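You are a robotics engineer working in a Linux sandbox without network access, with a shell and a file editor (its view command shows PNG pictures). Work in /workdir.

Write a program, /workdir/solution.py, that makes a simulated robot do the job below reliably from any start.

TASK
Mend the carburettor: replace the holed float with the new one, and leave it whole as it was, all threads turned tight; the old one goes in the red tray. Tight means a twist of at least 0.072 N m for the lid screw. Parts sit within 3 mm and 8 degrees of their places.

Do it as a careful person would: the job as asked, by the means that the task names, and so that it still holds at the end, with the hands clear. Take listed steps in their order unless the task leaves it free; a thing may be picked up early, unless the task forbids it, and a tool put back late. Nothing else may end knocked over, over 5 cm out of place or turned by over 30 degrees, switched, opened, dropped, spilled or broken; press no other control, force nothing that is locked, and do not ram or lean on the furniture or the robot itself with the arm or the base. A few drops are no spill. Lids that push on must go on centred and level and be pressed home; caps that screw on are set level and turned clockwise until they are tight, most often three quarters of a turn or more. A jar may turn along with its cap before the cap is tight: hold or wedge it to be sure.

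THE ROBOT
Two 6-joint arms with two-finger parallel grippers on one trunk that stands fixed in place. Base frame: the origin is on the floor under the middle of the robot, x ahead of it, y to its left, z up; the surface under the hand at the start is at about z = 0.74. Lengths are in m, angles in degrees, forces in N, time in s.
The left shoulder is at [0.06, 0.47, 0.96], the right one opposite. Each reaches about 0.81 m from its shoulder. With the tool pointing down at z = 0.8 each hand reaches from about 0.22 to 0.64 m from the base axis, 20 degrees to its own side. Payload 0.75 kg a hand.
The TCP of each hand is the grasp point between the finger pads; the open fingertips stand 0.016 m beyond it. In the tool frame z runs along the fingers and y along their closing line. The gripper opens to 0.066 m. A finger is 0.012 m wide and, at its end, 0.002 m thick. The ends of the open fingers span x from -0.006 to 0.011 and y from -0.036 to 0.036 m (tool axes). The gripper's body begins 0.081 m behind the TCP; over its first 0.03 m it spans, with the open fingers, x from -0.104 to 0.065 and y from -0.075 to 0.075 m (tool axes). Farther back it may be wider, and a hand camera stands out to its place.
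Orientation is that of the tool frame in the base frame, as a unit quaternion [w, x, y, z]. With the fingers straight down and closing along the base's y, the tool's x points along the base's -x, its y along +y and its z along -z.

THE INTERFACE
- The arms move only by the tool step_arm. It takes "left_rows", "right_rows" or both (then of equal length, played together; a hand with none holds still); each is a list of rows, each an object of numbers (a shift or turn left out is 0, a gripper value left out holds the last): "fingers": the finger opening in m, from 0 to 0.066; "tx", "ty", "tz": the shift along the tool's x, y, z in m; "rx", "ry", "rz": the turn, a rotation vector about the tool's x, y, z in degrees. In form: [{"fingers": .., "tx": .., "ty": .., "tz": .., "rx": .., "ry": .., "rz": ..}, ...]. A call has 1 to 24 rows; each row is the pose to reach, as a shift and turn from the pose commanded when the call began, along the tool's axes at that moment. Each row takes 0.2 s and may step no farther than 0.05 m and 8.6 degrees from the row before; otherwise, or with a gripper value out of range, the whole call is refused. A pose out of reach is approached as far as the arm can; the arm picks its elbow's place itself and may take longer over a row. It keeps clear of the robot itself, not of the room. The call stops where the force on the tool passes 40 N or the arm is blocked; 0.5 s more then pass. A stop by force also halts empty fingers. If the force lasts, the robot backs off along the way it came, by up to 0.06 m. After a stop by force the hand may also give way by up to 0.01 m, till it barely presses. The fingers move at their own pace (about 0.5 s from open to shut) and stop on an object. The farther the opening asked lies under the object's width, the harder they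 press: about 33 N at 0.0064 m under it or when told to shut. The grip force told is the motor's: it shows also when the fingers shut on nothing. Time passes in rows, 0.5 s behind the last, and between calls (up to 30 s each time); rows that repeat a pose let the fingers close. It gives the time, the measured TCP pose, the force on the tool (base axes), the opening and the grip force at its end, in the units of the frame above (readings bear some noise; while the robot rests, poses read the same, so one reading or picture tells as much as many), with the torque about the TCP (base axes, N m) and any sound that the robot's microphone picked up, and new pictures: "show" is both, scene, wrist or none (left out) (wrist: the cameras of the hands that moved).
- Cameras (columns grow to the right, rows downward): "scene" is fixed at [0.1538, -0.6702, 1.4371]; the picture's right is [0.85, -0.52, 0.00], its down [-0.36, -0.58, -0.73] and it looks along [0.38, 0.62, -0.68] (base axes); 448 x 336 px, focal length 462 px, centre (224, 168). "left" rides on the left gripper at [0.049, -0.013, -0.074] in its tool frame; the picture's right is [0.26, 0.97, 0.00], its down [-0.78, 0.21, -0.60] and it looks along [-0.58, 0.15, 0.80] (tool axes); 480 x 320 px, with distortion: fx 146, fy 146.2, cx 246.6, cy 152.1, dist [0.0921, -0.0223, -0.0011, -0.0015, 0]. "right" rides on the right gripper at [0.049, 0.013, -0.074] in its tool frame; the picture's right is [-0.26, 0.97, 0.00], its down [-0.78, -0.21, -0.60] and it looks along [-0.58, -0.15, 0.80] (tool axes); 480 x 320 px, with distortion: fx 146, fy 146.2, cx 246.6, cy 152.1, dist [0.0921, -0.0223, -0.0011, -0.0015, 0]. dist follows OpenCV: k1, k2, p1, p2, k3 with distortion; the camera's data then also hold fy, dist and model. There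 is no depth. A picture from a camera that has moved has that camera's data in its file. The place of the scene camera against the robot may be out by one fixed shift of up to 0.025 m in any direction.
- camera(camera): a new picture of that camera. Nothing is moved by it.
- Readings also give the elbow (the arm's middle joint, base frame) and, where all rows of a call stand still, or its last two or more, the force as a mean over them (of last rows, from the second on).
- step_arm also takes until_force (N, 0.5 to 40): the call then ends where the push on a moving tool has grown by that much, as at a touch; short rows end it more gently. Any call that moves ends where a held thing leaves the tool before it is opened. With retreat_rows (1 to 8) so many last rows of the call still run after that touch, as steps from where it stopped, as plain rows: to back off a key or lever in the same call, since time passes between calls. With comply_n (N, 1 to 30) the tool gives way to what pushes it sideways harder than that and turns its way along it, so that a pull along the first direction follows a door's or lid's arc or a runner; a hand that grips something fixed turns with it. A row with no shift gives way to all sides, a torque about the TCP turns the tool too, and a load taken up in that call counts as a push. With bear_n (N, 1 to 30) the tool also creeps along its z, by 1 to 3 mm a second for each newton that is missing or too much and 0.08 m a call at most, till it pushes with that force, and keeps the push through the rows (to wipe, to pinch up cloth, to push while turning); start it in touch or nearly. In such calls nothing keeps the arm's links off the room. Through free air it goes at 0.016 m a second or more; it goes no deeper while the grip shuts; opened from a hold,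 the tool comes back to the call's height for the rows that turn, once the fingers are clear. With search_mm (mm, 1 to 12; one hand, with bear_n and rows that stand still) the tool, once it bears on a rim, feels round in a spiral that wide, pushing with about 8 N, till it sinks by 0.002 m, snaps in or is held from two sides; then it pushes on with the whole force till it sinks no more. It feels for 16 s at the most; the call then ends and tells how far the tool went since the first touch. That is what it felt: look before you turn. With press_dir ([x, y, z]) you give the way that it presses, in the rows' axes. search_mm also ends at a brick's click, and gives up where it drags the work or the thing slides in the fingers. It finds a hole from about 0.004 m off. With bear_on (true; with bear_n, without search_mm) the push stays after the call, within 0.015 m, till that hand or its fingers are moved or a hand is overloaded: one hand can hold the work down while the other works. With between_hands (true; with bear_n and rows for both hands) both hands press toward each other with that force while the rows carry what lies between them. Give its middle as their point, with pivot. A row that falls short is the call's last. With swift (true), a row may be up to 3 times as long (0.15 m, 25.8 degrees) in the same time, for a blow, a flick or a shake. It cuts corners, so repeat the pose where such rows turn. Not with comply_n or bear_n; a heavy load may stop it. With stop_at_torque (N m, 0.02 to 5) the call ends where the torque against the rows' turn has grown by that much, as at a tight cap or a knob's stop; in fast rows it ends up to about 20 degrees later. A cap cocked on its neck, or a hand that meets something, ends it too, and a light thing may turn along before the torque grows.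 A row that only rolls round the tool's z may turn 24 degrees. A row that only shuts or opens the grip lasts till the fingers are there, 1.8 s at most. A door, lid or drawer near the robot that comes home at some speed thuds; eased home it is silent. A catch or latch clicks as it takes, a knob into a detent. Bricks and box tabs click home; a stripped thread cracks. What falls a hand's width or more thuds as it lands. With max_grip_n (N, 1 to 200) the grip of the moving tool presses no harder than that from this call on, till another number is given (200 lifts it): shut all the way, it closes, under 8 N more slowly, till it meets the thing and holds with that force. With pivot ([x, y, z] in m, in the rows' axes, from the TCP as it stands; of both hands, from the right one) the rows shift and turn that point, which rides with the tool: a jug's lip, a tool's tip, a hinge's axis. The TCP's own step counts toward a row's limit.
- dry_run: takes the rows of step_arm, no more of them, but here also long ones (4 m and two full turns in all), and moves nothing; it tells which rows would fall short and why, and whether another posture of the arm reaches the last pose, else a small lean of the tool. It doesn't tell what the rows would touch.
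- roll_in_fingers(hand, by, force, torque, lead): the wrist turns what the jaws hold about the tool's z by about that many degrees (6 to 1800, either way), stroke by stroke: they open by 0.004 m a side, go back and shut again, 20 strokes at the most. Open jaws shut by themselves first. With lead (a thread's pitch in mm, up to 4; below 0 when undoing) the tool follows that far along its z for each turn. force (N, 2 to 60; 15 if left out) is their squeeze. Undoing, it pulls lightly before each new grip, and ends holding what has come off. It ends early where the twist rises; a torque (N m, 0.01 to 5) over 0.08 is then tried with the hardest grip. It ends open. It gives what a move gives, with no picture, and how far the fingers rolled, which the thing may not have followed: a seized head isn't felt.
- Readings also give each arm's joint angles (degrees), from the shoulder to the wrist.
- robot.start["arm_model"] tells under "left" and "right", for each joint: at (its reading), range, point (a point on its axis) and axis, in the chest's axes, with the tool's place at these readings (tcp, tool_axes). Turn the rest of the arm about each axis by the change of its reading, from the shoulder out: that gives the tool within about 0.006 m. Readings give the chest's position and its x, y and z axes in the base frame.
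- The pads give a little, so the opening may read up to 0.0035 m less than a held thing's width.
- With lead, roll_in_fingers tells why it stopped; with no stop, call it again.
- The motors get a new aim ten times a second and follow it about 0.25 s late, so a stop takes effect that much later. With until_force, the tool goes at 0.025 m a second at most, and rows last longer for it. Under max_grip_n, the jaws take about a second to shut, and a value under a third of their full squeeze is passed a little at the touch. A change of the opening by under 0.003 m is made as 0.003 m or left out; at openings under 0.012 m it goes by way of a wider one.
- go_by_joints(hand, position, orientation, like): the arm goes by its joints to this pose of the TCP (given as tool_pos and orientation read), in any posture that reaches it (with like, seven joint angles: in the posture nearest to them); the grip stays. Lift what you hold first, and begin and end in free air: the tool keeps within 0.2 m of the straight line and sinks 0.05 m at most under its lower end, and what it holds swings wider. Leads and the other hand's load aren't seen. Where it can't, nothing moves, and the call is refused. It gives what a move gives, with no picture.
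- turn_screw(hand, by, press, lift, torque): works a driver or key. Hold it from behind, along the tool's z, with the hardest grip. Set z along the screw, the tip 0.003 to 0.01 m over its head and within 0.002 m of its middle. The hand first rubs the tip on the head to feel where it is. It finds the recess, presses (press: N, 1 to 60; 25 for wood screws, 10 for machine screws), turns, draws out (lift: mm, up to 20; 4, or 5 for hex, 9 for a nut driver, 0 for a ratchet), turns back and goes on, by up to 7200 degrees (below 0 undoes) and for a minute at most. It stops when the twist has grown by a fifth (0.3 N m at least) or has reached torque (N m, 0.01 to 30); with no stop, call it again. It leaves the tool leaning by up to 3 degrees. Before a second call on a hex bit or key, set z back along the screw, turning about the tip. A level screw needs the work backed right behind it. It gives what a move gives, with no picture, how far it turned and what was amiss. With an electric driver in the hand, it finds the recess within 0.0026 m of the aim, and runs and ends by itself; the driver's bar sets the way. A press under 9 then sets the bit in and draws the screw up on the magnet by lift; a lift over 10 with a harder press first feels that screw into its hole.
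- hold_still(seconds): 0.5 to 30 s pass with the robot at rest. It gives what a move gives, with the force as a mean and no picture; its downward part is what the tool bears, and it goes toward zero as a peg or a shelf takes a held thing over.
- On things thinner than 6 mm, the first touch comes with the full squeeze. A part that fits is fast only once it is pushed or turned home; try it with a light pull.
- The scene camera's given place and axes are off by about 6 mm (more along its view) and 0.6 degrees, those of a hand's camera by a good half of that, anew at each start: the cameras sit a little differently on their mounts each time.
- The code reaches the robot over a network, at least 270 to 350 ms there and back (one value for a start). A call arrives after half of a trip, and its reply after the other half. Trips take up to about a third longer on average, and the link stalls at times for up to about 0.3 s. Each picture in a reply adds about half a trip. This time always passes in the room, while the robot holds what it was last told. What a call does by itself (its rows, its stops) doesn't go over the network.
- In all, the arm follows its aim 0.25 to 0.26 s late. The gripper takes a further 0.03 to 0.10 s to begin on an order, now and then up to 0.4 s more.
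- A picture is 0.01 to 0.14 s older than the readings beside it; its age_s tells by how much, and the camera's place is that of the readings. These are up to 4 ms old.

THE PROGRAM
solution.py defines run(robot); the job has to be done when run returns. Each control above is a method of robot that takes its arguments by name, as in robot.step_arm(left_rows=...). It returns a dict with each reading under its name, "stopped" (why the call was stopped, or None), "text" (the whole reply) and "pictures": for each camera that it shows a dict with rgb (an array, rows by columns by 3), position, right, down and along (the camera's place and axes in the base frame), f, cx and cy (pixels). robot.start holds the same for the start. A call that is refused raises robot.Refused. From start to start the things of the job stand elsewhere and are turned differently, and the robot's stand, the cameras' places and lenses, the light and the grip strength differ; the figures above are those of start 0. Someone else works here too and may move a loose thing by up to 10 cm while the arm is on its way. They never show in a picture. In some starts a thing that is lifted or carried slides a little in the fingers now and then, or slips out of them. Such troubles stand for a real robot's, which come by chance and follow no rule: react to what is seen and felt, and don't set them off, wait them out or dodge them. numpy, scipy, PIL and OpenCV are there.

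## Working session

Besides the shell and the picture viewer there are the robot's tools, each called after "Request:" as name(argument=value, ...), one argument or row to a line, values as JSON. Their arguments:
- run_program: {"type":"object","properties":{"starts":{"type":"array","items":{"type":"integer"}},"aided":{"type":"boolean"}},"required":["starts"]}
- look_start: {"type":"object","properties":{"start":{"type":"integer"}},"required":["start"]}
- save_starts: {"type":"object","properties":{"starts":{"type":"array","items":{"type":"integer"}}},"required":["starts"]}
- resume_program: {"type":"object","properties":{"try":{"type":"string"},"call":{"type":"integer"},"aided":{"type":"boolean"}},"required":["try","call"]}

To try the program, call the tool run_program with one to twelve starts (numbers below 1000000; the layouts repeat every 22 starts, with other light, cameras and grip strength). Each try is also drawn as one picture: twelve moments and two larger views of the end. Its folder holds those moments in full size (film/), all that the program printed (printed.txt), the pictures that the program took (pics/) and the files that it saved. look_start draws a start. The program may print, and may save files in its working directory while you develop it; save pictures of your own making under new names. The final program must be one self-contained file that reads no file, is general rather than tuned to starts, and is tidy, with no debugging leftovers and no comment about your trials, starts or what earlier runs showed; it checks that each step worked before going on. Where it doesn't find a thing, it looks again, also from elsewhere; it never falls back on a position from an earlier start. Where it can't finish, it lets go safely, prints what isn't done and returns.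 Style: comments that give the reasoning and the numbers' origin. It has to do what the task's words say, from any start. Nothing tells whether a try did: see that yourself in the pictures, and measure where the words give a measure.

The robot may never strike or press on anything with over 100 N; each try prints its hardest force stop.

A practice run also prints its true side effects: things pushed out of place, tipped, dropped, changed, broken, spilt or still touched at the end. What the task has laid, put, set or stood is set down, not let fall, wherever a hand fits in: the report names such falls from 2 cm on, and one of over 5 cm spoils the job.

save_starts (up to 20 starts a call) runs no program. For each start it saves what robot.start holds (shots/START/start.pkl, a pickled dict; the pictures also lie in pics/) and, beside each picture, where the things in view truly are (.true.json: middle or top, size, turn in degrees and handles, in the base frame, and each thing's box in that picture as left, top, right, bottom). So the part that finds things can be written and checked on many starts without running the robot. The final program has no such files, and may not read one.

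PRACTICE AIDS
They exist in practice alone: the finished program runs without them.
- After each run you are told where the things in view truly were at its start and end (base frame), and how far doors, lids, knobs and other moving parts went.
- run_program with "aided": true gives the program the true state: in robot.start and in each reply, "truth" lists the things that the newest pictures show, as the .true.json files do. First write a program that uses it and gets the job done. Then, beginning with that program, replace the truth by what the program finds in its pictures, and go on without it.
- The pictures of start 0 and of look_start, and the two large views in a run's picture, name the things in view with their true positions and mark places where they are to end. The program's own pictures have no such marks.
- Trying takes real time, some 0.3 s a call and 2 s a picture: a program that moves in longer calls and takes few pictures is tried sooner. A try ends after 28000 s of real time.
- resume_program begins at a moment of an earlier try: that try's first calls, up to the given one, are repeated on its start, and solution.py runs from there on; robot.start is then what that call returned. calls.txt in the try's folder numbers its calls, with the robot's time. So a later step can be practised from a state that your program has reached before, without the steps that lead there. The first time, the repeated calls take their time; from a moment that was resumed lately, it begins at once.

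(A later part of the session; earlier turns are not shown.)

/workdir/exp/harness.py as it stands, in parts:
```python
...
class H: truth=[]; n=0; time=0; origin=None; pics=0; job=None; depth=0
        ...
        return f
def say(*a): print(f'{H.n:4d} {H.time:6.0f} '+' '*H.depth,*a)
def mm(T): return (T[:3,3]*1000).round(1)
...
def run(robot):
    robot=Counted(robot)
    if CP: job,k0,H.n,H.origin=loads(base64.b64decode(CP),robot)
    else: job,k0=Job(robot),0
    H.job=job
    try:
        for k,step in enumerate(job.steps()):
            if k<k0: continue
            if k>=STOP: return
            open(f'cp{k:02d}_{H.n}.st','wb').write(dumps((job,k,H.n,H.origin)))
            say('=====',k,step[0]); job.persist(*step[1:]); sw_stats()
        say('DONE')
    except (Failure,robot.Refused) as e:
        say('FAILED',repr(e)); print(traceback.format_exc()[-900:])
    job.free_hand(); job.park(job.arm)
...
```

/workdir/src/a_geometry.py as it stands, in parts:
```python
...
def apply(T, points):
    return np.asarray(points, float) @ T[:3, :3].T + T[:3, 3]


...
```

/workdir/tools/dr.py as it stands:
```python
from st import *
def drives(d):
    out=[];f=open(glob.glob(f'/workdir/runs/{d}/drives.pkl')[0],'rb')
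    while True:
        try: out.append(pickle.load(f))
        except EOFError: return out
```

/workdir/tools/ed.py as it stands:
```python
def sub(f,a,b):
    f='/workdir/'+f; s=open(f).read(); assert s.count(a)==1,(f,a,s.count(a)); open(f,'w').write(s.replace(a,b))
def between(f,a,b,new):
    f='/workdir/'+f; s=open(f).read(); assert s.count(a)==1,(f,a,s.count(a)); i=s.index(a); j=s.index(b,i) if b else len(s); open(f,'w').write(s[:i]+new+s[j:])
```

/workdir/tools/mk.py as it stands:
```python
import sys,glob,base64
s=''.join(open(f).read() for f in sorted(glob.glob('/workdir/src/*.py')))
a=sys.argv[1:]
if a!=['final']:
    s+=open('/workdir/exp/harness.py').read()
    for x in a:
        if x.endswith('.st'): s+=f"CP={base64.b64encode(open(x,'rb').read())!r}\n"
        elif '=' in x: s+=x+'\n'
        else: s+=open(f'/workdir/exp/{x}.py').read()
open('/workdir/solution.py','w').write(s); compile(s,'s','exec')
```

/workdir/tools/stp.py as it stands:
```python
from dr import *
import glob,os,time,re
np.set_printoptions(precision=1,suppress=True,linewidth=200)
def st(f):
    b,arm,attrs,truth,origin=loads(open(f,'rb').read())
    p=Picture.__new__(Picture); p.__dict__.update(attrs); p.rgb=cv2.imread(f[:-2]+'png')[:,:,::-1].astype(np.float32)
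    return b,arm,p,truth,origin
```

```bash
cd /workdir && cat > /tmp/a1.py <<'E'
from stp import *
D=drives('055_start2')
for d in D:
    if 196<=d['n']<=246:
        p0=apply(d['T0'],(0.003,0,0.014))*1000-(0,-31,69); p1=apply(d['T1'],(0.003,0,0.014))*1000-(0,-31,69)
        print(d['n'],'j',d['j'],'lead0',d['lead'][:3],'want',d['path'][-1][:3],'L',d['leads'][len(d['leads'])//2][:3],d['leads'][-1][:3],'gone',d['gone'],'p',p1,'f',np.array(d['f']))
E
./py /tmp/a1.py | tr -s ' ' | cut -c1-230; ./py tools/t7.py 2>&1 | tail -30
```

```text
197 j [ 48. 65.7 23.9 -6. 85.1 -83.9] lead0 [-0.9 1.7 1. ] want [ 0. 0.2 -2.2] L [ 0. 0.7 -0.5] [ 0. 0.7 -0.5] gone [-0.1 0.5 -3.3 -0.7 0.9 1.4] p [15.8 -1.1 22.9] f [ 3.4 -4.7 -0.5]
198 j [ 47.9 66.2 20.6 -6.7 86. -82.5] lead0 [0.1 0.4 0.5] want [-0.8 0.2 0.2] L [-0.3 -0.7 0.5] [-0.3 -0.7 0.5] gone [-0.8 -0.9 0.3 4.8 2.3 39.7] p [ 1.9 -0.4 29.2] f [-3.9 4.4 -1.5]
200 j [ 47.1 65.3 20.9 -1.9 88.3 -42.8] lead0 [-0.3 0.4 0.4] want [ 0. 1.4 -0.6] L [ 0. 0.7 -0.5] [ 0. 0.7 -0.5] gone [ 0. 0.2 -0.6 0.4 -0.4 0.2] p [ 2.9 -3.8 29.9] f [-1.4 0.7 1.1]
201 j [ 47.1 65.5 20.3 -1.5 87.9 -42.6] lead0 [ 0. 0.7 -0.5] want [-0. 0.9 0.5] L [-0.2 0.7 0.5] [-0.2 0.7 0.5] gone [ 0. 1. 1.3 -0.1 0.4 -0.1] p [-2.2 2.3 12.3] f [-3.1 3.3 1.1]
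202 j [ 47.1 66.5 21.6 -1.6 88.3 -42.7] lead0 [-0.2 0.6 -0.3] want [ 0. 0. -0.7] L [ 0. 0. -0.5] [ 0. 0. -0.5] gone [ 0. 0.5 -1.9 0.1 1. -0.3] p [-0.7 1. 17.5] f [-5.7 6.8 0.1]
203 j [ 47.1 67. 19.7 -1.5 89.3 -43. ] lead0 [ 0. -0.5 0.5] want [0. 0. 0.] L [0. 0. 0.] [0. 0. 0.] gone [ 0. 1.1 -0.6 0.1 -0.8 -0.2] p [ 0.3 -0.9 9.3] f [ 6.4 -7. -1. ]
204 j [ 47.1 68.1 19.1 -1.4 88.5 -43.2] lead0 [-0. -0.7 0.5] want [ 0. -0.6 0. ] L [ 0. -0.7 0. ] [ 0. -0.7 0. ] gone [ 0. -0.2 0.6 0. 0.4 0. ] p [-1.6 1.4 7.8] f [ 0.3 -0.1 -3.2]
205 j [ 47.1 67.9 19.7 -1.4 88.9 -43.2] lead0 [ 0. -0.7 -0.5] want [ 0. -1.3 0.9] L [ 0.2 -0.7 0.5] [ 0.2 -0.7 0.5] gone [ 0. -1.2 0.5 -0.4 -0.4 0. ] p [ 0.9 0.2 17.8] f [ 9. -9.2 -1.6]
206 j [ 47.1 66.7 20.2 -1.8 88.5 -43.2] lead0 [ 0.2 -0.7 0.5] want [ 0. -0.5 4.1] L [ 0.3 -0.7 0.5] [0.3 0.6 0.5] gone [ 0. -0.9 4.7 0.2 -3.9 0.2] p [ 0.2 -0.1 2.4] f [ 8.8 -7.3 5.7]
207 j [ 47.1 65.8 24.9 -1.6 84.6 -43. ] lead0 [ 0.3 1. -0.1] want [0. 0. 0.] L [ 0. 0.4 -1.5] [ 0. 1.9 -0.5] gone [ 0. -0.2 -0.8 0.4 0.3 -44.1] p [ 2.8 -3.7 9.2] f [ 5.7 -6.3 11.4]
208 j [ 47.1 65.6 24.1 -1.2 84.9 -87.1] lead0 [-0. 2.1 0.4] want [0. 0. 0.] L [-0. 0.4 -0.3] [-0. 1.9 0.7] gone [ 0. -0.5 1.1 -0.1 -0.1 0. ] p [ 1.4 -2.1 8.9] f [ 3. -3.9 9. ]
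209 j [ 47.1 65.1 25.2 -1.3 84.8 -87.1] lead0 [-0. 2.4 -0.4] want [0. 0. 0.] L [-0. 0.7 -0.9] [-0. 2.2 0. ] gone [ 0. 0. 1.1 -0.2 -0.5 0. ] p [0.2 0.2 2.6] f [-2.6 2.6 4.5]
210 j [ 47.1 65.1 26.3 -1.5 84.3 -87.1] lead0 [-0. 2.2 -1.1] want [0. 0. 0.] L [-0. 2.3 -1.3] [-0. 2.3 -1.3] gone [ 0. 0.7 -1.4 -0.7 0.2 88. ] p [-0.2 0.1 2.5] f [-7.9 9.6 7. ]
211 j [47.1 65.8 24.9 -2.2 84.5 0.9] lead0 [-0. 1.6 0.1] want [0. 0. 0.] L [-0. 0.2 -1.1] [-0. 1.7 -0.1] gone [ 0.1 -0.4 -0.5 1. 0.3 -87.7] p [ 1.4 -4.5 9.6] f [-6.6 6.3 7.1]
212 j [ 47.2 65.4 24.4 -1.2 84.8 -86.8] lead0 [-0.1 2.1 0.4] want [0. 0. 0.] L [-0.1 0.5 -0.4] [-0.1 2. 0.6] gone [ 0. 0.2 0.9 -0.3 0.8 -0.1] p [-2.6 1.1 2.5] f [-6.5 6.1 3. ]
214 j [ 47.2 65.6 25.2 -1.5 85.7 -86.9] lead0 [-0.1 1.8 -0.3] want [ 0. 0.3 -3.6] L [ 0. 0.7 -0.5] [ 0. 0.7 -0.5] gone [ 0.1 -0.1 -2.1 0.1 2.1 0. ] p [-2.9 1.1 14.9] f [ 1.6 -1.3 -1.3]
215 j [ 47.3 65.5 23.1 -1.4 87.8 -86.9] lead0 [ 0. 0.7 -0.5] want [-0.1 1.1 -2.8] L [-0.3 0.7 -0.5] [ 0. 0.7 -0.5] gone [-0.2 2.3 -6.8 -0.2 3.1 43.5] p [ 1.6 -1. 26.4] f [ 0.2 -0.2 0.4]
217 j [ 47.1 67.8 16.3 -1.6 90.9 -43.4] lead0 [ 0.1 -0.5 0.5] want [ 0. -0.9 3.7] L [ 0.1 -0.7 0.5] [ 0.1 -0.7 0.5] gone [ 0. -1. 6.1 0. -3.7 0.5] p [-1.9 2.3 5. ] f [-0.2 0.8 -2. ]
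218 j [ 47.1 66.8 22.4 -1.6 87.2 -42.9] lead0 [ 0.1 -0.6 -0.5] want [ 0. 0.1 -2.5] L [ 0.1 0.7 -0.5] [ 0.1 0.7 -0.5] gone [ 0. 1.2 -4.2 0. 2.5 0. ] p [-0.1 0.6 14.8] f [-3.3 2.9 -0.2]
219 j [ 47.1 68. 18.2 -1.6 89.7 -42.9] lead0 [ 0.1 -0.4 0.5] want [-0. -1.7 6.1] L [-0. -0.7 0.5] [-0. -0.7 0.5] gone [ 0. -1.7 5.7 0.1 -4.5 0. ] p [ 0.3 -0.2 2.5] f [ 7.4 -8.2 3.5]
220 j [ 47.1 66.3 23.9 -1.5 85.2 -42.9] lead0 [-0. -0.8 0.9] want [0. 0. 0.] L [ 0. -0.5 0.3] [0. 1. 1.2] gone [ 0. -0.2 0.4 0.3 0.5 -43.8] p [-0.9 -0.2 2.6] f [-5.7 5.9 9.6]
221 j [ 47.1 66.1 24.3 -1.2 85.7 -86.7] lead0 [-0.1 1.2 0.8] want [0. 0. 0.] L [-0. 1.2 0.8] [-0. 1.2 0.8] gone [ 0. 0.1 -0.3 -1. -0.9 88.1] p [ 0.7 -0.7 2.6] f [ 5.3 -5. 13.2]
222 j [47.1 66.2 24. -2.2 84.8 1.4] lead0 [-0. 1.1 1.1] want [0. 0. 0.] L [ 0. -0.3 -0.1] [0. 1.2 0.8] gone [ 0. -0.1 0.3 0.1 -0.3 0. ] p [ 0.6 -1. 2.5] f [ 7.7 -9.1 3.2]
223 j [47.1 66.1 24.3 -2.1 84.5 1.4] lead0 [0. 1.3 0.5] want [0. 0. 0.] L [0. 1.2 0.8] [0. 1.2 0.8] gone [ 0.2 -0.1 0.2 -1.7 1. 90. ] p [1. 0.6 2.7] f [ 4.9 -5.5 5.7]
224 j [47.3 66. 24.5 -3.8 85.5 91.4] lead0 [-0.2 1.3 0.6] want [0. 0. 0.] L [-0.2 0. -0.7] [-0.2 1.5 0.3] gone [ 0. -0.8 0.2 1. -1.6 -176.1] p [ 6.8 -2.8 9.8] f [ 5.1 -6.2 4.9]
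225 j [ 47.3 65.2 24.7 -2.8 83.9 -84.7] lead0 [-0.2 2.2 0.1] want [0. 0. 0.] L [-0.2 1.1 -1.5] [-0.2 2.5 -0.6] gone [ 0. 0.4 -0.6 0. 0.1 -0.1] p [ 7.8 -3.7 10.1] f [ 3.3 -3.2 4. ]
227 j [ 47.3 65.6 24.1 -2.8 84. -84.8] lead0 [-0.2 2.2 0.1] want [-0. 0.2 -2. ] L [-0. 0.7 -0.5] [-0. 0.7 -0.5] gone [ 0. -0.2 -1.7 -1. 0.3 1.8] p [13.9 -5.3 21.8] f [-2.5 3.9 -2.3]
228 j [ 47.3 65.4 22.4 -3.8 84.3 -83. ] lead0 [-0. 0.7 -0.5] want [-0.2 1.2 -2. ] L [-0.3 0.7 -0.5] [-0.3 -0.7 0.5] gone [-0.2 -0.3 -0.4 2.1 3.3 39.9] p [ 1. -0.4 25.1] f [ 10.4 -11.1 -1.9]
230 j [ 47.1 65.1 22. -1.7 87.6 -43.1] lead0 [-0.3 0.7 -0.5] want [-0. 1.6 -1.7] L [-0.1 0.7 -0.5] [-0.1 0.7 -0.5] gone [ 0. 0.4 -2.1 0. 1.7 0.3] p [ 0.8 -0.5 32.1] f [-7.4 7.7 -0.1]
231 j [ 47.1 65.5 19.9 -1.7 89.3 -42.8] lead0 [-0.2 0.7 -0.1] want [-0. 1. 0.9] L [-0.1 0.7 0.5] [-0.1 0.7 0.5] gone [ 0. 1.5 0.4 0. -0.6 0. ] p [-0.8 1.7 14. ] f [-8.1 8.6 1.1]
232 j [ 47.1 67. 20.3 -1.7 88.7 -42.8] lead0 [-0.1 0.2 0.5] want [ 0. -0.2 0. ] L [ 0. -0.7 0. ] [ 0. -0.7 0. ] gone [ 0. -0.4 -0.1 0.2 -0.4 -0.3] p [ 0.5 -1.2 19.2] f [-4.7 4. -1.7]
233 j [ 47.1 66.6 20.2 -1.5 88.3 -43.1] lead0 [-0. -0.5 0.1] want [0. 0. 0.3] L [0. 0. 0.5] [0. 0. 0.5] gone [ 0. 0.1 1.1 0. -0.8 0. ] p [ 0.5 -0.5 12.9] f [ 6.3 -6.4 -0.1]
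234 j [ 47.1 66.7 21.3 -1.5 87.5 -43.1] lead0 [ 0. -0.1 -0.2] want [ 0. 0. -0.7] L [ 0. 0. -0.5] [ 0. 0. -0.5] gone [ 0. -0.1 -0.7 0. 0.6 0. ] p [ 0.3 -0.5 16.4] f [ 5.5 -5.9 0.1]
235 j [ 47.1 66.6 20.6 -1.5 88.1 -43.1] lead0 [-0. 0. -0.5] want [-0. -0.5 4. ] L [-0.1 -0.7 0.5] [-0.1 -0.7 0.5] gone [ 0. -1.5 5.7 0. -3.9 0. ] p [-1.2 1.6 3. ] f [ 4.5 -6.2 1.3]
236 j [ 47.1 65.1 26.3 -1.5 84.2 -43.1] lead0 [-0.1 0.4 -1.2] want [0. 0. 0.] L [ 0. 1. -2.6] [ 0. 2.5 -1.6] gone [ 0.1 0. -1.3 0.3 -0.3 -43.8] p [ 3.2 -5.4 9.9] f [ 4.4 -5. 14.2]
237 j [ 47.2 65.1 25. -1.2 83.9 -86.9] lead0 [-0.1 2.4 -0.3] want [0. 0. 0.] L [-0.1 0.9 -1.1] [-0.1 2.3 -0.1] gone [ 0. 0.3 0.7 -0.3 1.2 0. ] p [-1.1 1.3 2.3] f [ 5.4 -7.5 11.4]
238 j [ 47.2 65.4 25.7 -1.5 85.1 -86.9] lead0 [-0.1 2. -0.8] want [0. 0. 0.] L [-0.1 2.2 -1.2] [-0.1 2.2 -1.2] gone [ 0. 0.3 -0.6 -0.9 -0.9 87.7] p [ 0.2 -0.2 2.4] f [-9.5 9.4 10.2]
239 j [47.2 65.7 25.1 -2.4 84.2 0.8] lead0 [-0.1 1.9 -0.6] want [0. 0. 0.] L [-0.1 0.3 -1.3] [-0.1 1.8 -0.3] gone [ 0.1 0.1 -0.2 0.9 0.6 -87.5] p [-0.3 -2.4 2.4] f [ 6.1 -7.4 10.2]
240 j [ 47.3 65.8 24.9 -1.5 84.8 -86.7] lead0 [-0.2 1.6 -0.1] want [0. 0. 0.] L [-0.2 1.6 -0. ] [-0.2 1.6 -0. ] gone [ 0. 0.1 -0.2 -1.1 -0.7 87.8] p [ 1. -1.6 2.8] f [-3.8 3.9 6.3]
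241 j [47.3 65.9 24.7 -2.6 84.1 1.1] lead0 [-0.2 1.6 0.2] want [0. 0. 0.] L [-0.2 0.3 -1.2] [-0.2 1.7 -0.2] gone [ 0. 0.5 -0.9 -0.2 0.4 0.1] p [ 2.1 -1.3 2.7] f [ 8.1 -8.8 3.1]
242 j [47.3 66.4 23.8 -2.8 84.5 1.2] lead0 [-0.2 1.3 0.7] want [0. 0. 0.] L [-0.2 1.4 0.5] [-0.2 1.4 0.5] gone [ 0.1 -0.6 1.2 -1.5 0.6 89.8] p [2. 1.4 2.9] f [-4.8 4.3 4.5]
243 j [47.4 65.8 25. -4.3 85.1 91. ] lead0 [-0.3 2. -0.7] want [0. 0. 0.] L [-0.3 0.2 -1.2] [-0.3 1.7 -0.2] gone [ 0. -0.4 -0.8 1.4 -1. -175.4] p [ 6.5 -4. 10.5] f [ 4.7 -5.6 7.8]
244 j [ 47.4 65.4 24.2 -2.9 84.1 -84.4] lead0 [-0.3 2. 0.6] want [0. 0. 0.] L [-0.4 0.6 -0.5] [-0.4 2.1 0.5] gone [ 0. -0.4 0.9 -0.2 0.5 -0.4] p [ 4.8 -0.7 10.4] f [ 7.3 -8. 5.6]
246 j [ 47.4 65. 25.1 -3.1 84.5 -84.8] lead0 [-0.3 2.5 -0.4] want [ 0. 0.1 -1.8] L [ 0. 0.7 -0.5] [ 0. 0.7 -0.5] gone [ 0.1 -0.9 0.2 -0.8 -0.8 1.5] p [ 9.1 -2.6 19.9] f [ 2.3 -2.8 -2.3]
 0 [ 0.433 -0.14 ] scrR  0/44 scrL  0/26 carb  0/36 float  0/10 tray 10/ 8 block  0/99 | block [  61. -117.] -110.0 leaf [123. -16.]
 1 [ 0.483 -0.09 ] scrR  0/38 scrL  0/24 carb  0/32 float 99/ 2 tray 16/ 0 block  0/99 | block [   0. -161.] -81.0 leaf [173. -30.]
 2 [0.483 0.06 ] scrR 16/ 6 scrL 30/ 0 carb 24/ 0 float 99/ 0 tray 20/ 0 block 30/30 | block [ 87. -60.] 0 leaf None
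 3 [ 0.433 -0.04 ] scrR  0/18 scrL  0/ 4 carb  0/12 float 44/ 0 tray 12/ 0 block  0/99 | block [  22. -152.] -90.0 leaf [155. -65.]
 4 [ 0.483 -0.19 ] scrR  0/99 scrL  0/52 carb  0/99 float  0/26 tray  0/ 0 block  0/99 | block [  64. -168.] -103.0 leaf [141. -59.]
 5 [ 0.533 -0.19 ] scrR  0/99 scrL  0/99 carb  0/99 float 12/38 tray  0/ 6 block  0/99 | block [  39. -137.] -108.0 leaf None
 6 [ 0.483 -0.19 ] scrR  0/99 scrL  0/52 carb  0/99 float 22/14 tray  0/ 8 block  0/99 | block [   5. -162.] -100.0 leaf [137.  -1.]
 7 [ 0.483 -0.09 ] scrR  0/38 scrL  0/24 carb  0/32 float 99/28 tray  4/ 0 block  0/99 | block [  43. -106.] -84.0 leaf None
 8 [ 0.483 -0.09 ] scrR  0/38 scrL  0/24 carb  0/32 float 22/ 4 tray  0/ 0 block  0/99 | block [   9. -200.] -101.0 leaf None
 9 [ 0.533 -0.19 ] scrR  0/99 scrL  0/99 carb  0/99 float 24/36 tray  4/16 block  0/99 | block [  74. -134.] -87.0 leaf None
10 [ 0.483 -0.09 ] scrR  0/38 scrL  0/24 carb  0/32 float 42/ 8 tray  0/ 0 block  0/99 | block [  89. -165.] -97.0 leaf None
11 [ 0.433 -0.09 ] scrR  0/30 scrL  0/14 carb  0/22 float  0/ 0 tray 14/ 0 block  0/99 | block [  20. -160.] -63.0 leaf None
12 [ 0.433 -0.09 ] scrR  0/30 scrL  0/14 carb  0/22 float 30/12 tray  8/ 0 block  0/99 | block [  88. -142.] -67.0 leaf [165.   3.]
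13 [ 0.483 -0.14 ] scrR  0/58 scrL  0/36 carb  0/44 float  0/20 tray 16/ 4 block  0/99 | block [  21. -168.] -92.0 leaf [127.   8.]
14 [ 0.433 -0.09 ] scrR  0/30 scrL  0/14 carb  0/22 float 28/ 0 tray  0/ 0 block  0/99 | block [  12. -190.] -72.0 leaf [115. -41.]
15 [ 0.483 -0.19 ] scrR  0/99 scrL  0/52 carb  0/99 float 22/18 tray  0/ 8 block  0/99 | block [  53. -134.] -96.0 leaf [114.  -9.]
16 [ 0.483 -0.14 ] scrR  0/58 scrL  0/36 carb  0/44 float 28/20 tray  0/ 0 block  0/99 | block [  22. -115.] -81.0 leaf [155. -14.]
17 [ 0.483 -0.14 ] scrR  0/58 scrL  0/36 carb  0/44 float 22/18 tray  0/ 4 block  0/99 | block [   4. -114.] -111.0 leaf None
18 [ 0.433 -0.09 ] scrR  0/30 scrL  0/14 carb  0/22 float 22/ 0 tray  0/ 0 block  0/99 | block [129. -87.] -90.0 leaf None
19 [0.433 0.01 ] scrR  0/ 6 scrL 10/ 0 carb  4/ 0 float 99/ 0 tray 28/ 0 block  0/99 | block [  59. -163.] -118.0 leaf None
```

```bash
cd /workdir && sed -i 's/196<=d\[.n.\]<=246/266<=d["n"]<=280/' /tmp/a1.py && ./py /tmp/a1.py | tr -s ' ' | cut -c1-230; sed -n 268,282p runs/055_start2/calls.txt | cut -c1-250
```

```text
266 j [ 47.3 65.2 21.3 -1.9 88. -43. ] lead0 [-0.3 0.7 -0.5] want [-0.2 1.5 -0.8] L [-0.3 0.7 -0.5] [-0.3 0.7 -0.5] gone [-0.2 -0.1 0.5 0.3 -0.1 0. ] p [ 0.7 -0.4 26.3] f [-3.6 3.1 -0.2]
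267 j [ 47.1 65.1 21.8 -1.6 87.9 -43. ] lead0 [-0.3 2.2 -0.5] want [ 0. 1.4 -1. ] L [ 0. 0.7 -0.5] [ 0. 0.7 -0.5] gone [ 0. 0.2 -0.8 0.2 0.1 0.1] p [ 1.4 -2. 28.6] f [ 6.8 -8.3 -0.1]
268 j [ 47.1 65.3 21. -1.4 88. -42.9] lead0 [ 0. 0.7 -0.5] want [ 0. 1.3 -0.4] L [ 0.2 0.7 -0.5] [ 0.2 0.7 -0.5] gone [ 0. 1.5 -2.9 0. 2. 0. ] p [ 1.1 -1.7 27.8] f [-2.1 1.7 1.1]
269 j [ 47.1 66.8 18.1 -1.4 90. -42.9] lead0 [0.2 0.4 0.5] want [ 0. -0.6 3.2] L [ 0.2 -0.7 0.5] [ 0.2 -0.7 0.5] gone [ 0. -1.2 4.5 0. -2.9 0. ] p [-0.3 0. 16.8] f [ 7.5 -6.7 -0.9]
270 j [ 47.1 65.6 22.6 -1.4 87.1 -42.9] lead0 [ 0.3 -0.1 -0.5] want [0. 0.4 2.2] L [0.1 0.7 0.5] [0.1 0.7 0.5] gone [-0.1 0.5 1.8 -0.1 -1.6 0. ] p [-1.1 1.3 2.3] f [ 4.4 -5.4 5.4]
271 j [ 47. 66.1 24.4 -1.5 85.5 -42.9] lead0 [0.1 0.6 0.9] want [0. 0. 0.] L [ 0. -0.2 -0.2] [0. 1.3 0.7] gone [ 0.1 -0.3 0.6 0.5 0. -44. ] p [-2.2 -0.4 2.4] f [ 1.9 -3.2 5.6]
272 j [ 47.1 65.8 25. -1. 85.5 -86.9] lead0 [-0.1 1.5 0.1] want [0. 0. 0.] L [-0. 1.4 0.4] [-0. 1.4 0.4] gone [ 0. -0.1 0.1 -1.1 -0.8 88. ] p [-0.9 1. 2.5] f [ 4.4 -5.4 10.3]
273 j [47.1 65.7 25.1 -2.1 84.7 1.1] lead0 [0. 1.5 0.3] want [0. 0. 0.] L [ 0. 0.5 -1.6] [ 0. 1.9 -0.6] gone [ 0. 0.1 -0.1 0.9 -0.2 -87.8] p [ 1. -2. 2.4] f [ 5.9 -7.3 9.2]
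274 j [ 47.1 65.8 25. -1.2 84.5 -86.7] lead0 [-0. 1.9 -0.5] want [0. 0. 0.] L [-0. 1.7 -0.1] [-0. 1.7 -0.1] gone [-0.2 0.7 -1.3 -0.7 0.2 62.8] p [3.7 0.1 2.4] f [ 8.5 -8.2 8.4]
276 j [ 46.9 66.5 23.6 -2.1 84.6 -23.9] lead0 [0.2 1. 1.2] want [ 0. 0.6 -4.1] L [ 0. 0.7 -0.5] [ 0. 0.7 -0.5] gone [ 0. 1.3 -6. 0.3 4.9 0. ] p [ 3.3 -0.4 19.7] f [-5.2 5.6 0.3]
277 j [ 46.9 67.8 17.6 -1.8 89.5 -23.9] lead0 [ 0. -0.1 0.5] want [ 0.2 -1.1 2.5] L [ 0.3 -0.7 0.5] [ 0.3 -0.7 0.5] gone [ 0.1 -0.9 2.9 0.4 -1. -18.6] p [-0.9 0.8 14. ] f [ 3.1 -2.9 -1.2]
280 j [ 47. 66.9 20.5 -1.4 88.4 -42.5] lead0 [ 0.3 -0.7 0.2] want [ 0. 0.3 -1.5] L [ 0. 0.7 -0.5] [ 0. 0.7 -0.5] gone [ 0. 0.4 -1.3 -0.1 0.5 -0.3] p [ 1.2 -0.9 16.8] f [ 3.2 -3.2 -0.2]
268 541.6 s step_arm
269 543.5 s step_arm
270 546.2 s step_arm
271 548.3 s step_arm
272 550.8 s step_arm
273 554.1 s step_arm
274 556.4 s step_arm
275 558.6 s step_arm
276 560.9 s step_arm
277 563.2 s step_arm
278 563.5 s camera
279 565.4 s step_arm
280 567.3 s step_arm
281 569.5 s step_arm
282 570.0 s camera
```

```bash
cd /workdir && cat > /tmp/e1.py <<'E'
from ed import *
sub('exp/harness.py',"def say(*a): print(f'{H.n:4d} {H.time:6.0f} '+' '*H.depth,*a)","""_print=print
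def say(*a):
    with open('log.txt','a') as f: _print(f'{H.n:4d} {H.time:6.0f} '+' '*H.depth,*a,file=f)
    if a[0] in('DONE','FAILED','!!'): _print(H.n,*a)
def print(*a): say('PRINT',*a); _print(H.n,*a)""")
sub('exp/harness.py',"print(traceback.format_exc()[-900:])","say(traceback.format_exc()[-1500:])")
E
./py /tmp/e1.py && python tools/mk.py
```

```text
(no output)
```

Request:
run_program(
  starts=[3,5,8,10,11,13,14,16],
  aided=true,
)

```text
start 3: the program ran to its end; ended at 1525 s after 814 calls; force stops 0; side effects: none; picture: runs/056_start3/film.png
truly, at the start (base frame, m): new float middle [0.51, 0.106, 0.766], turned 136.0 degrees; float chamber lid middle [0.433, -0.04, 0.821], turned -90.0 degrees; lid screw middle [0.433, -0.009, 0.806], turned -90.0 degrees; lid screw middle [0.433, -0.071, 0.806], turned -90.0 degrees; red tray top [0.378, 0.084, 0.744], turned -126.0 degrees; cross screwdriver middle [0.326, -0.198, 0.755], turned 76.0 degrees; screw block middle [0.455, -0.192, 0.746], turned -90.0 degrees; red tray middle [0.378, 0.084, 0.751], turned 54.0 degrees; finned head middle [0.348, -0.4, 0.755], turned -90.0 degrees; new barrel middle [0.506, -0.415, 0.778], turned -90.0 degrees; carburettor leaflet middle [0.684, -0.105, 0.873], turned -89.0 degrees; brass washer middle [0.328, -0.51, 0.757], turned -90.0 degrees; head nut middle [0.276, -0.51, 0.754], turned -90.0 degrees
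truly, at the end (base frame, m): new float middle [0.433, -0.041, 0.795], turned 118.0 degrees; float chamber lid middle [0.433, -0.04, 0.821], turned -68.0 degrees; lid screw middle [0.433, -0.071, 0.806], turned 36.0 degrees; holed float middle [0.377, 0.087, 0.77], turned -77.0 degrees; red tray top [0.378, 0.084, 0.744], turned -126.0 degrees; finned head middle [0.348, -0.4, 0.755], turned -90.0 degrees; head nut middle [0.276, -0.51, 0.754], turned -90.0 degrees; brass washer middle [0.328, -0.51, 0.757], turned -90.0 degrees; head nut middle [0.276, -0.557, 0.754], turned -90.0 degrees; brass washer middle [0.328, -0.557, 0.757], turned -90.0 degrees; cross screwdriver middle [0.326, -0.198, 0.755], turned 76.0 degrees; new piston middle [0.433, -0.525, 0.762], turned -90.0 degrees; head nut middle [0.276, -0.604, 0.754], turned -90.0 degrees; brass washer middle [0.328, -0.604, 0.757], turned -90.0 degrees; new barrel middle [0.506, -0.415, 0.778], turned -90.0 degrees; small parts board middle [0.303, -0.635, 0.751], turned -90.0 degrees
810 FAILED Failure('the left screw cannot be seen in the lid')

start 5: the program ran to its end; ended at 1411 s after 648 calls; force stops 1, the hardest at 40 N; side effects: none; picture: runs/056_start5/film.png
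truly, at the start (base frame, m): new float middle [0.546, -0.057, 0.766], turned -163.0 degrees; float chamber lid middle [0.533, -0.19, 0.821], turned -90.0 degrees; red tray top [0.409, -0.036, 0.744], turned 84.0 degrees; red tray middle [0.409, -0.036, 0.751], turned -96.0 degrees; cross screwdriver middle [0.428, -0.334, 0.755], turned 59.0 degrees; screw block middle [0.572, -0.327, 0.746], turned -108.0 degrees
truly, at the end (base frame, m): new float middle [0.533, -0.19, 0.795], turned -171.0 degrees; float chamber lid middle [0.533, -0.19, 0.821], turned -91.0 degrees; holed float middle [0.41, -0.034, 0.77], turned -69.0 degrees; red tray top [0.409, -0.036, 0.744], turned 84.0 degrees; cross screwdriver middle [0.428, -0.334, 0.755], turned 59.0 degrees; head nut middle [0.376, -0.66, 0.754], turned -90.0 degrees; screw block middle [0.572, -0.328, 0.746], turned -108.0 degrees; head nut middle [0.376, -0.707, 0.754], turned -90.0 degrees
121 !! None stopped in row 1 (right hand): the force on the tool passed its limit at 40 N (the readings are from after the stop); the commanded pose is now the measured one
644 DONE

start 8: the program ran to its end; ended at 1538 s after 668 calls; force stops 0; side effects: none; picture: runs/056_start8/film.png
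truly, at the start (base frame, m): new float middle [0.493, 0.046, 0.766], turned 97.0 degrees; float chamber lid middle [0.483, -0.09, 0.821], turned -90.0 degrees; red tray top [0.359, 0.021, 0.744], turned -118.0 degrees; red tray middle [0.359, 0.021, 0.751], turned 62.0 degrees; cross screwdriver middle [0.339, -0.184, 0.755], turned 60.0 degrees; screw block middle [0.492, -0.29, 0.746], turned -101.0 degrees; finned head middle [0.398, -0.45, 0.755], turned -90.0 degrees
truly, at the end (base frame, m): new float middle [0.484, -0.09, 0.795], turned 88.0 degrees; float chamber lid middle [0.483, -0.09, 0.821], turned -91.0 degrees; holed float middle [0.358, 0.022, 0.77], turned -75.0 degrees; red tray top [0.359, 0.021, 0.744], turned -118.0 degrees; finned head middle [0.398, -0.45, 0.755], turned -90.0 degrees; head nut middle [0.326, -0.56, 0.754], turned -90.0 degrees; cross screwdriver middle [0.339, -0.184, 0.755], turned 60.0 degrees; brass washer middle [0.378, -0.56, 0.757], turned -90.0 degrees; head nut middle [0.326, -0.607, 0.754], turned -90.0 degrees; brass washer middle [0.378, -0.607, 0.757], turned -90.0 degrees; screw block middle [0.495, -0.29, 0.746], turned -102.0 degrees; head nut middle [0.326, -0.654, 0.754], turned -90.0 degrees; brass washer middle [0.378, -0.654, 0.757], turned -90.0 degrees; new barrel middle [0.556, -0.465, 0.778], turned -90.0 degrees; head nut middle [0.326, -0.701, 0.754], turned -90.0 degrees; small parts board middle [0.353, -0.685, 0.751], turned -90.0 degrees
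341 Trying again: the lid was not where it had been.
664 DONE

start 10: the program ran to its end; ended at 1649 s after 772 calls; force stops 0; side effects: none; picture: runs/056_start10/film.png
truly, at the start (base frame, m): new float middle [0.54, 0.077, 0.766], turned 150.0 degrees; float chamber lid middle [0.483, -0.09, 0.821], turned -90.0 degrees; red tray top [0.371, 0.002, 0.744], turned 77.0 degrees; cross screwdriver middle [0.423, -0.265, 0.755], turned 71.0 degrees; red tray middle [0.371, 0.002, 0.751], turned -103.0 degrees; finned head middle [0.398, -0.45, 0.755], turned -90.0 degrees; screw block middle [0.572, -0.255, 0.746], turned -97.0 degrees; new barrel middle [0.556, -0.465, 0.778], turned -90.0 degrees; brass washer middle [0.378, -0.56, 0.757], turned -90.0 degrees; head nut middle [0.326, -0.56, 0.754], turned -90.0 degrees
truly, at the end (base frame, m): new float middle [0.482, -0.09, 0.795], turned 104.0 degrees; float chamber lid middle [0.483, -0.09, 0.821], turned -90.0 degrees; holed float middle [0.374, 0.006, 0.77], turned -77.0 degrees; red tray top [0.371, 0.002, 0.744], turned 77.0 degrees; finned head middle [0.398, -0.45, 0.755], turned -90.0 degrees; head nut middle [0.326, -0.56, 0.754], turned -90.0 degrees; cross screwdriver middle [0.423, -0.265, 0.755], turned 71.0 degrees; brass washer middle [0.378, -0.56, 0.757], turned -90.0 degrees; head nut middle [0.326, -0.607, 0.754], turned -90.0 degrees; brass washer middle [0.378, -0.607, 0.757], turned -90.0 degrees; head nut middle [0.326, -0.654, 0.754], turned -90.0 degrees; new piston middle [0.483, -0.575, 0.762], turned -90.0 degrees; brass washer middle [0.378, -0.654, 0.757], turned -90.0 degrees; new barrel middle [0.556, -0.465, 0.778], turned -90.0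 degrees; head nut middle [0.326, -0.701, 0.754], turned -90.0 degrees; small parts board middle [0.353, -0.685, 0.751], turned -90.0 degrees
404 Trying again: the lid does not sit square on the chamber.
768 DONE

start 11: the program ran to its end; ended at 1190 s after 530 calls; force stops 0; side effects: none; picture: runs/056_start11/film.png
truly, at the start (base frame, m): new float middle [0.317, -0.061, 0.766], turned -46.0 degrees; float chamber lid middle [0.433, -0.09, 0.821], turned -90.0 degrees; lid screw middle [0.433, -0.121, 0.806], turned -90.0 degrees; red tray top [0.417, 0.066, 0.744], turned 55.0 degrees; red tray middle [0.417, 0.066, 0.751], turned -125.0 degrees; cross screwdriver middle [0.32, -0.228, 0.755], turned 58.0 degrees; screw block middle [0.453, -0.25, 0.746], turned -63.0 degrees; finned head middle [0.348, -0.45, 0.755], turned -90.0 degrees
truly, at the end (base frame, m): new float middle [0.434, -0.09, 0.795], turned -59.0 degrees; float chamber lid middle [0.433, -0.09, 0.821], turned -91.0 degrees; lid screw middle [0.433, -0.121, 0.806], turned 104.0 degrees; holed float middle [0.421, 0.072, 0.77], turned -78.0 degrees; red tray top [0.417, 0.066, 0.744], turned 55.0 degrees; finned head middle [0.348, -0.45, 0.755], turned -90.0 degrees; cross screwdriver middle [0.32, -0.228, 0.755], turned 58.0 degrees; head nut middle [0.276, -0.56, 0.754], turned -90.0 degrees; brass washer middle [0.328, -0.56, 0.757], turned -90.0 degrees; head nut middle [0.276, -0.607, 0.754], turned -90.0 degrees; brass washer middle [0.328, -0.607, 0.757], turned -90.0 degrees; screw block middle [0.451, -0.25, 0.746], turned -65.0 degrees; new barrel middle [0.506, -0.465, 0.778], turned -90.0 degrees; head nut middle [0.276, -0.654, 0.754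], turned -90.0 degrees; brass washer middle [0.328, -0.654, 0.757], turned -90.0 degrees; small parts board middle [0.303, -0.685, 0.751], turned -90.0 degrees
526 DONE

start 13: the program ran to its end; ended at 1235 s after 566 calls; force stops 0; side effects: none; picture: runs/056_start13/film.png
truly, at the start (base frame, m): new float middle [0.371, -0.114, 0.766], turned 22.0 degrees; float chamber lid middle [0.483, -0.14, 0.821], turned -90.0 degrees; red tray top [0.476, 0.03, 0.744], turned 91.0 degrees; cross screwdriver middle [0.357, -0.294, 0.755], turned 60.0 degrees; screw block middle [0.504, -0.308, 0.746], turned -92.0 degrees; red tray middle [0.476, 0.03, 0.751], turned -89.0 degrees; finned head middle [0.398, -0.5, 0.755], turned -90.0 degrees; new barrel middle [0.556, -0.515, 0.778], turned -90.0 degrees; carburettor leaflet middle [0.706, -0.132, 0.873], turned -85.0 degrees; brass washer middle [0.378, -0.61, 0.757], turned -90.0 degrees; head nut middle [0.326, -0.61, 0.754], turned -90.0 degrees; new piston middle [0.483, -0.625, 0.762], turned -90.0 degrees
truly, at the end (base frame, m): new float middle [0.483, -0.14, 0.795], turned 12.0 degrees; float chamber lid middle [0.483, -0.14, 0.821], turned -91.0 degrees; holed float middle [0.477, 0.033, 0.77], turned -79.0 degrees; red tray top [0.476, 0.03, 0.744], turned 91.0 degrees; cross screwdriver middle [0.357, -0.294, 0.755], turned 60.0 degrees; finned head middle [0.398, -0.5, 0.755], turned -90.0 degrees; head nut middle [0.326, -0.61, 0.754], turned -90.0 degrees; brass washer middle [0.378, -0.61, 0.757], turned -90.0 degrees; screw block middle [0.504, -0.308, 0.746], turned -93.0 degrees; head nut middle [0.326, -0.657, 0.754], turned -90.0 degrees; brass washer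 middle [0.378, -0.657, 0.757], turned -90.0 degrees; new barrel middle [0.556, -0.515, 0.778], turned -90.0 degrees; new piston middle [0.483, -0.625, 0.762], turned -90.0 degrees; head nut middle [0.326, -0.704, 0.754], turned -90.0 degrees; brass washer middle [0.378, -0.704, 0.757], turned -90.0 degrees; small parts board middle [0.353, -0.735, 0.751], turned -90.0 degrees
562 DONE

start 14: the program ran to its end; ended at 1474 s after 675 calls; force stops 0; side effects: none; picture: runs/056_start14/film.png
truly, at the start (base frame, m): new float middle [0.429, 0.113, 0.766], turned -40.0 degrees; float chamber lid middle [0.433, -0.09, 0.821], turned -90.0 degrees; lid screw middle [0.433, -0.121, 0.806], turned -90.0 degrees; red tray top [0.296, 0.039, 0.744], turned 89.0 degrees; red tray middle [0.296, 0.039, 0.751], turned -91.0 degrees; cross screwdriver middle [0.343, -0.249, 0.755], turned 83.0 degrees; screw block middle [0.445, -0.28, 0.746], turned -72.0 degrees; carburettor leaflet middle [0.644, -0.131, 0.873], turned -94.0 degrees; finned head middle [0.348, -0.45, 0.755], turned -90.0 degrees
truly, at the end (base frame, m): new float middle [0.433, -0.091, 0.795], turned -86.0 degrees; float chamber lid middle [0.433, -0.09, 0.821], turned -91.0 degrees; holed float middle [0.295, 0.041, 0.77], turned -70.0 degrees; red tray top [0.296, 0.039, 0.744], turned 89.0 degrees; finned head middle [0.348, -0.45, 0.755], turned -90.0 degrees; cross screwdriver middle [0.343, -0.249, 0.755], turned 83.0 degrees; head nut middle [0.276, -0.56, 0.754], turned -90.0 degrees; brass washer middle [0.328, -0.56, 0.757], turned -90.0 degrees; head nut middle [0.276, -0.607, 0.754], turned -90.0 degrees; screw block middle [0.447, -0.279, 0.746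], turned -74.0 degrees; brass washer middle [0.328, -0.607, 0.757], turned -90.0 degrees; new barrel middle [0.506, -0.465, 0.778], turned -90.0 degrees; new piston middle [0.433, -0.575, 0.762], turned -90.0 degrees; head nut middle [0.276, -0.654, 0.754], turned -90.0 degrees; brass washer middle [0.328, -0.654, 0.757], turned -90.0 degrees; small parts board middle [0.303, -0.685, 0.751], turned -90.0 degrees
338 Trying again: the lid does not sit square on the chamber.
369 Trying again: the lid does not sit square on the chamber.
671 DONE

start 16: the program ran to its end; ended at 1372 s after 629 calls; force stops 0; side effects: none; picture: runs/056_start16/film.png
truly, at the start (base frame, m): new float middle [0.548, 0.018, 0.766], turned -157.0 degrees; float chamber lid middle [0.483, -0.14, 0.821], turned -90.0 degrees; red tray top [0.389, -0.006, 0.744], turned -1.0 degrees; cross screwdriver middle [0.365, -0.177, 0.755], turned 61.0 degrees; red tray middle [0.389, -0.006, 0.751], turned 179.0 degrees; screw block middle [0.505, -0.255, 0.746], turned -81.0 degrees; finned head middle [0.398, -0.5, 0.755], turned -90.0 degrees; carburettor leaflet middle [0.734, -0.154, 0.873], turned -95.0 degrees; new barrel middle [0.556, -0.515, 0.778], turned -90.0 degrees
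truly, at the end (base frame, m): new float middle [0.483, -0.14, 0.795], turned 162.0 degrees; float chamber lid middle [0.483, -0.14, 0.821], turned -91.0 degrees; holed float middle [0.39, -0.001, 0.77], turned -78.0 degrees; red tray top [0.389, -0.006, 0.744], turned -1.0 degrees; finned head middle [0.398, -0.5, 0.755], turned -90.0 degrees; cross screwdriver middle [0.365, -0.177, 0.755], turned 61.0 degrees; head nut middle [0.326, -0.61, 0.754], turned -90.0 degrees; brass washer middle [0.378, -0.61, 0.757], turned -90.0 degrees; head nut middle [0.326, -0.657, 0.754], turned -90.0 degrees; screw block middle [0.505, -0.255, 0.746], turned -80.0 degrees; brass washer middle [0.378, -0.657, 0.757], turned -90.0 degrees; new barrel middle [0.556, -0.515, 0.778], turned -90.0 degrees; head nut middle [0.326, -0.704, 0.754], turned -90.0 degrees; brass washer middle [0.378, -0.704, 0.757], turned -90.0 degrees
625 DONE
```

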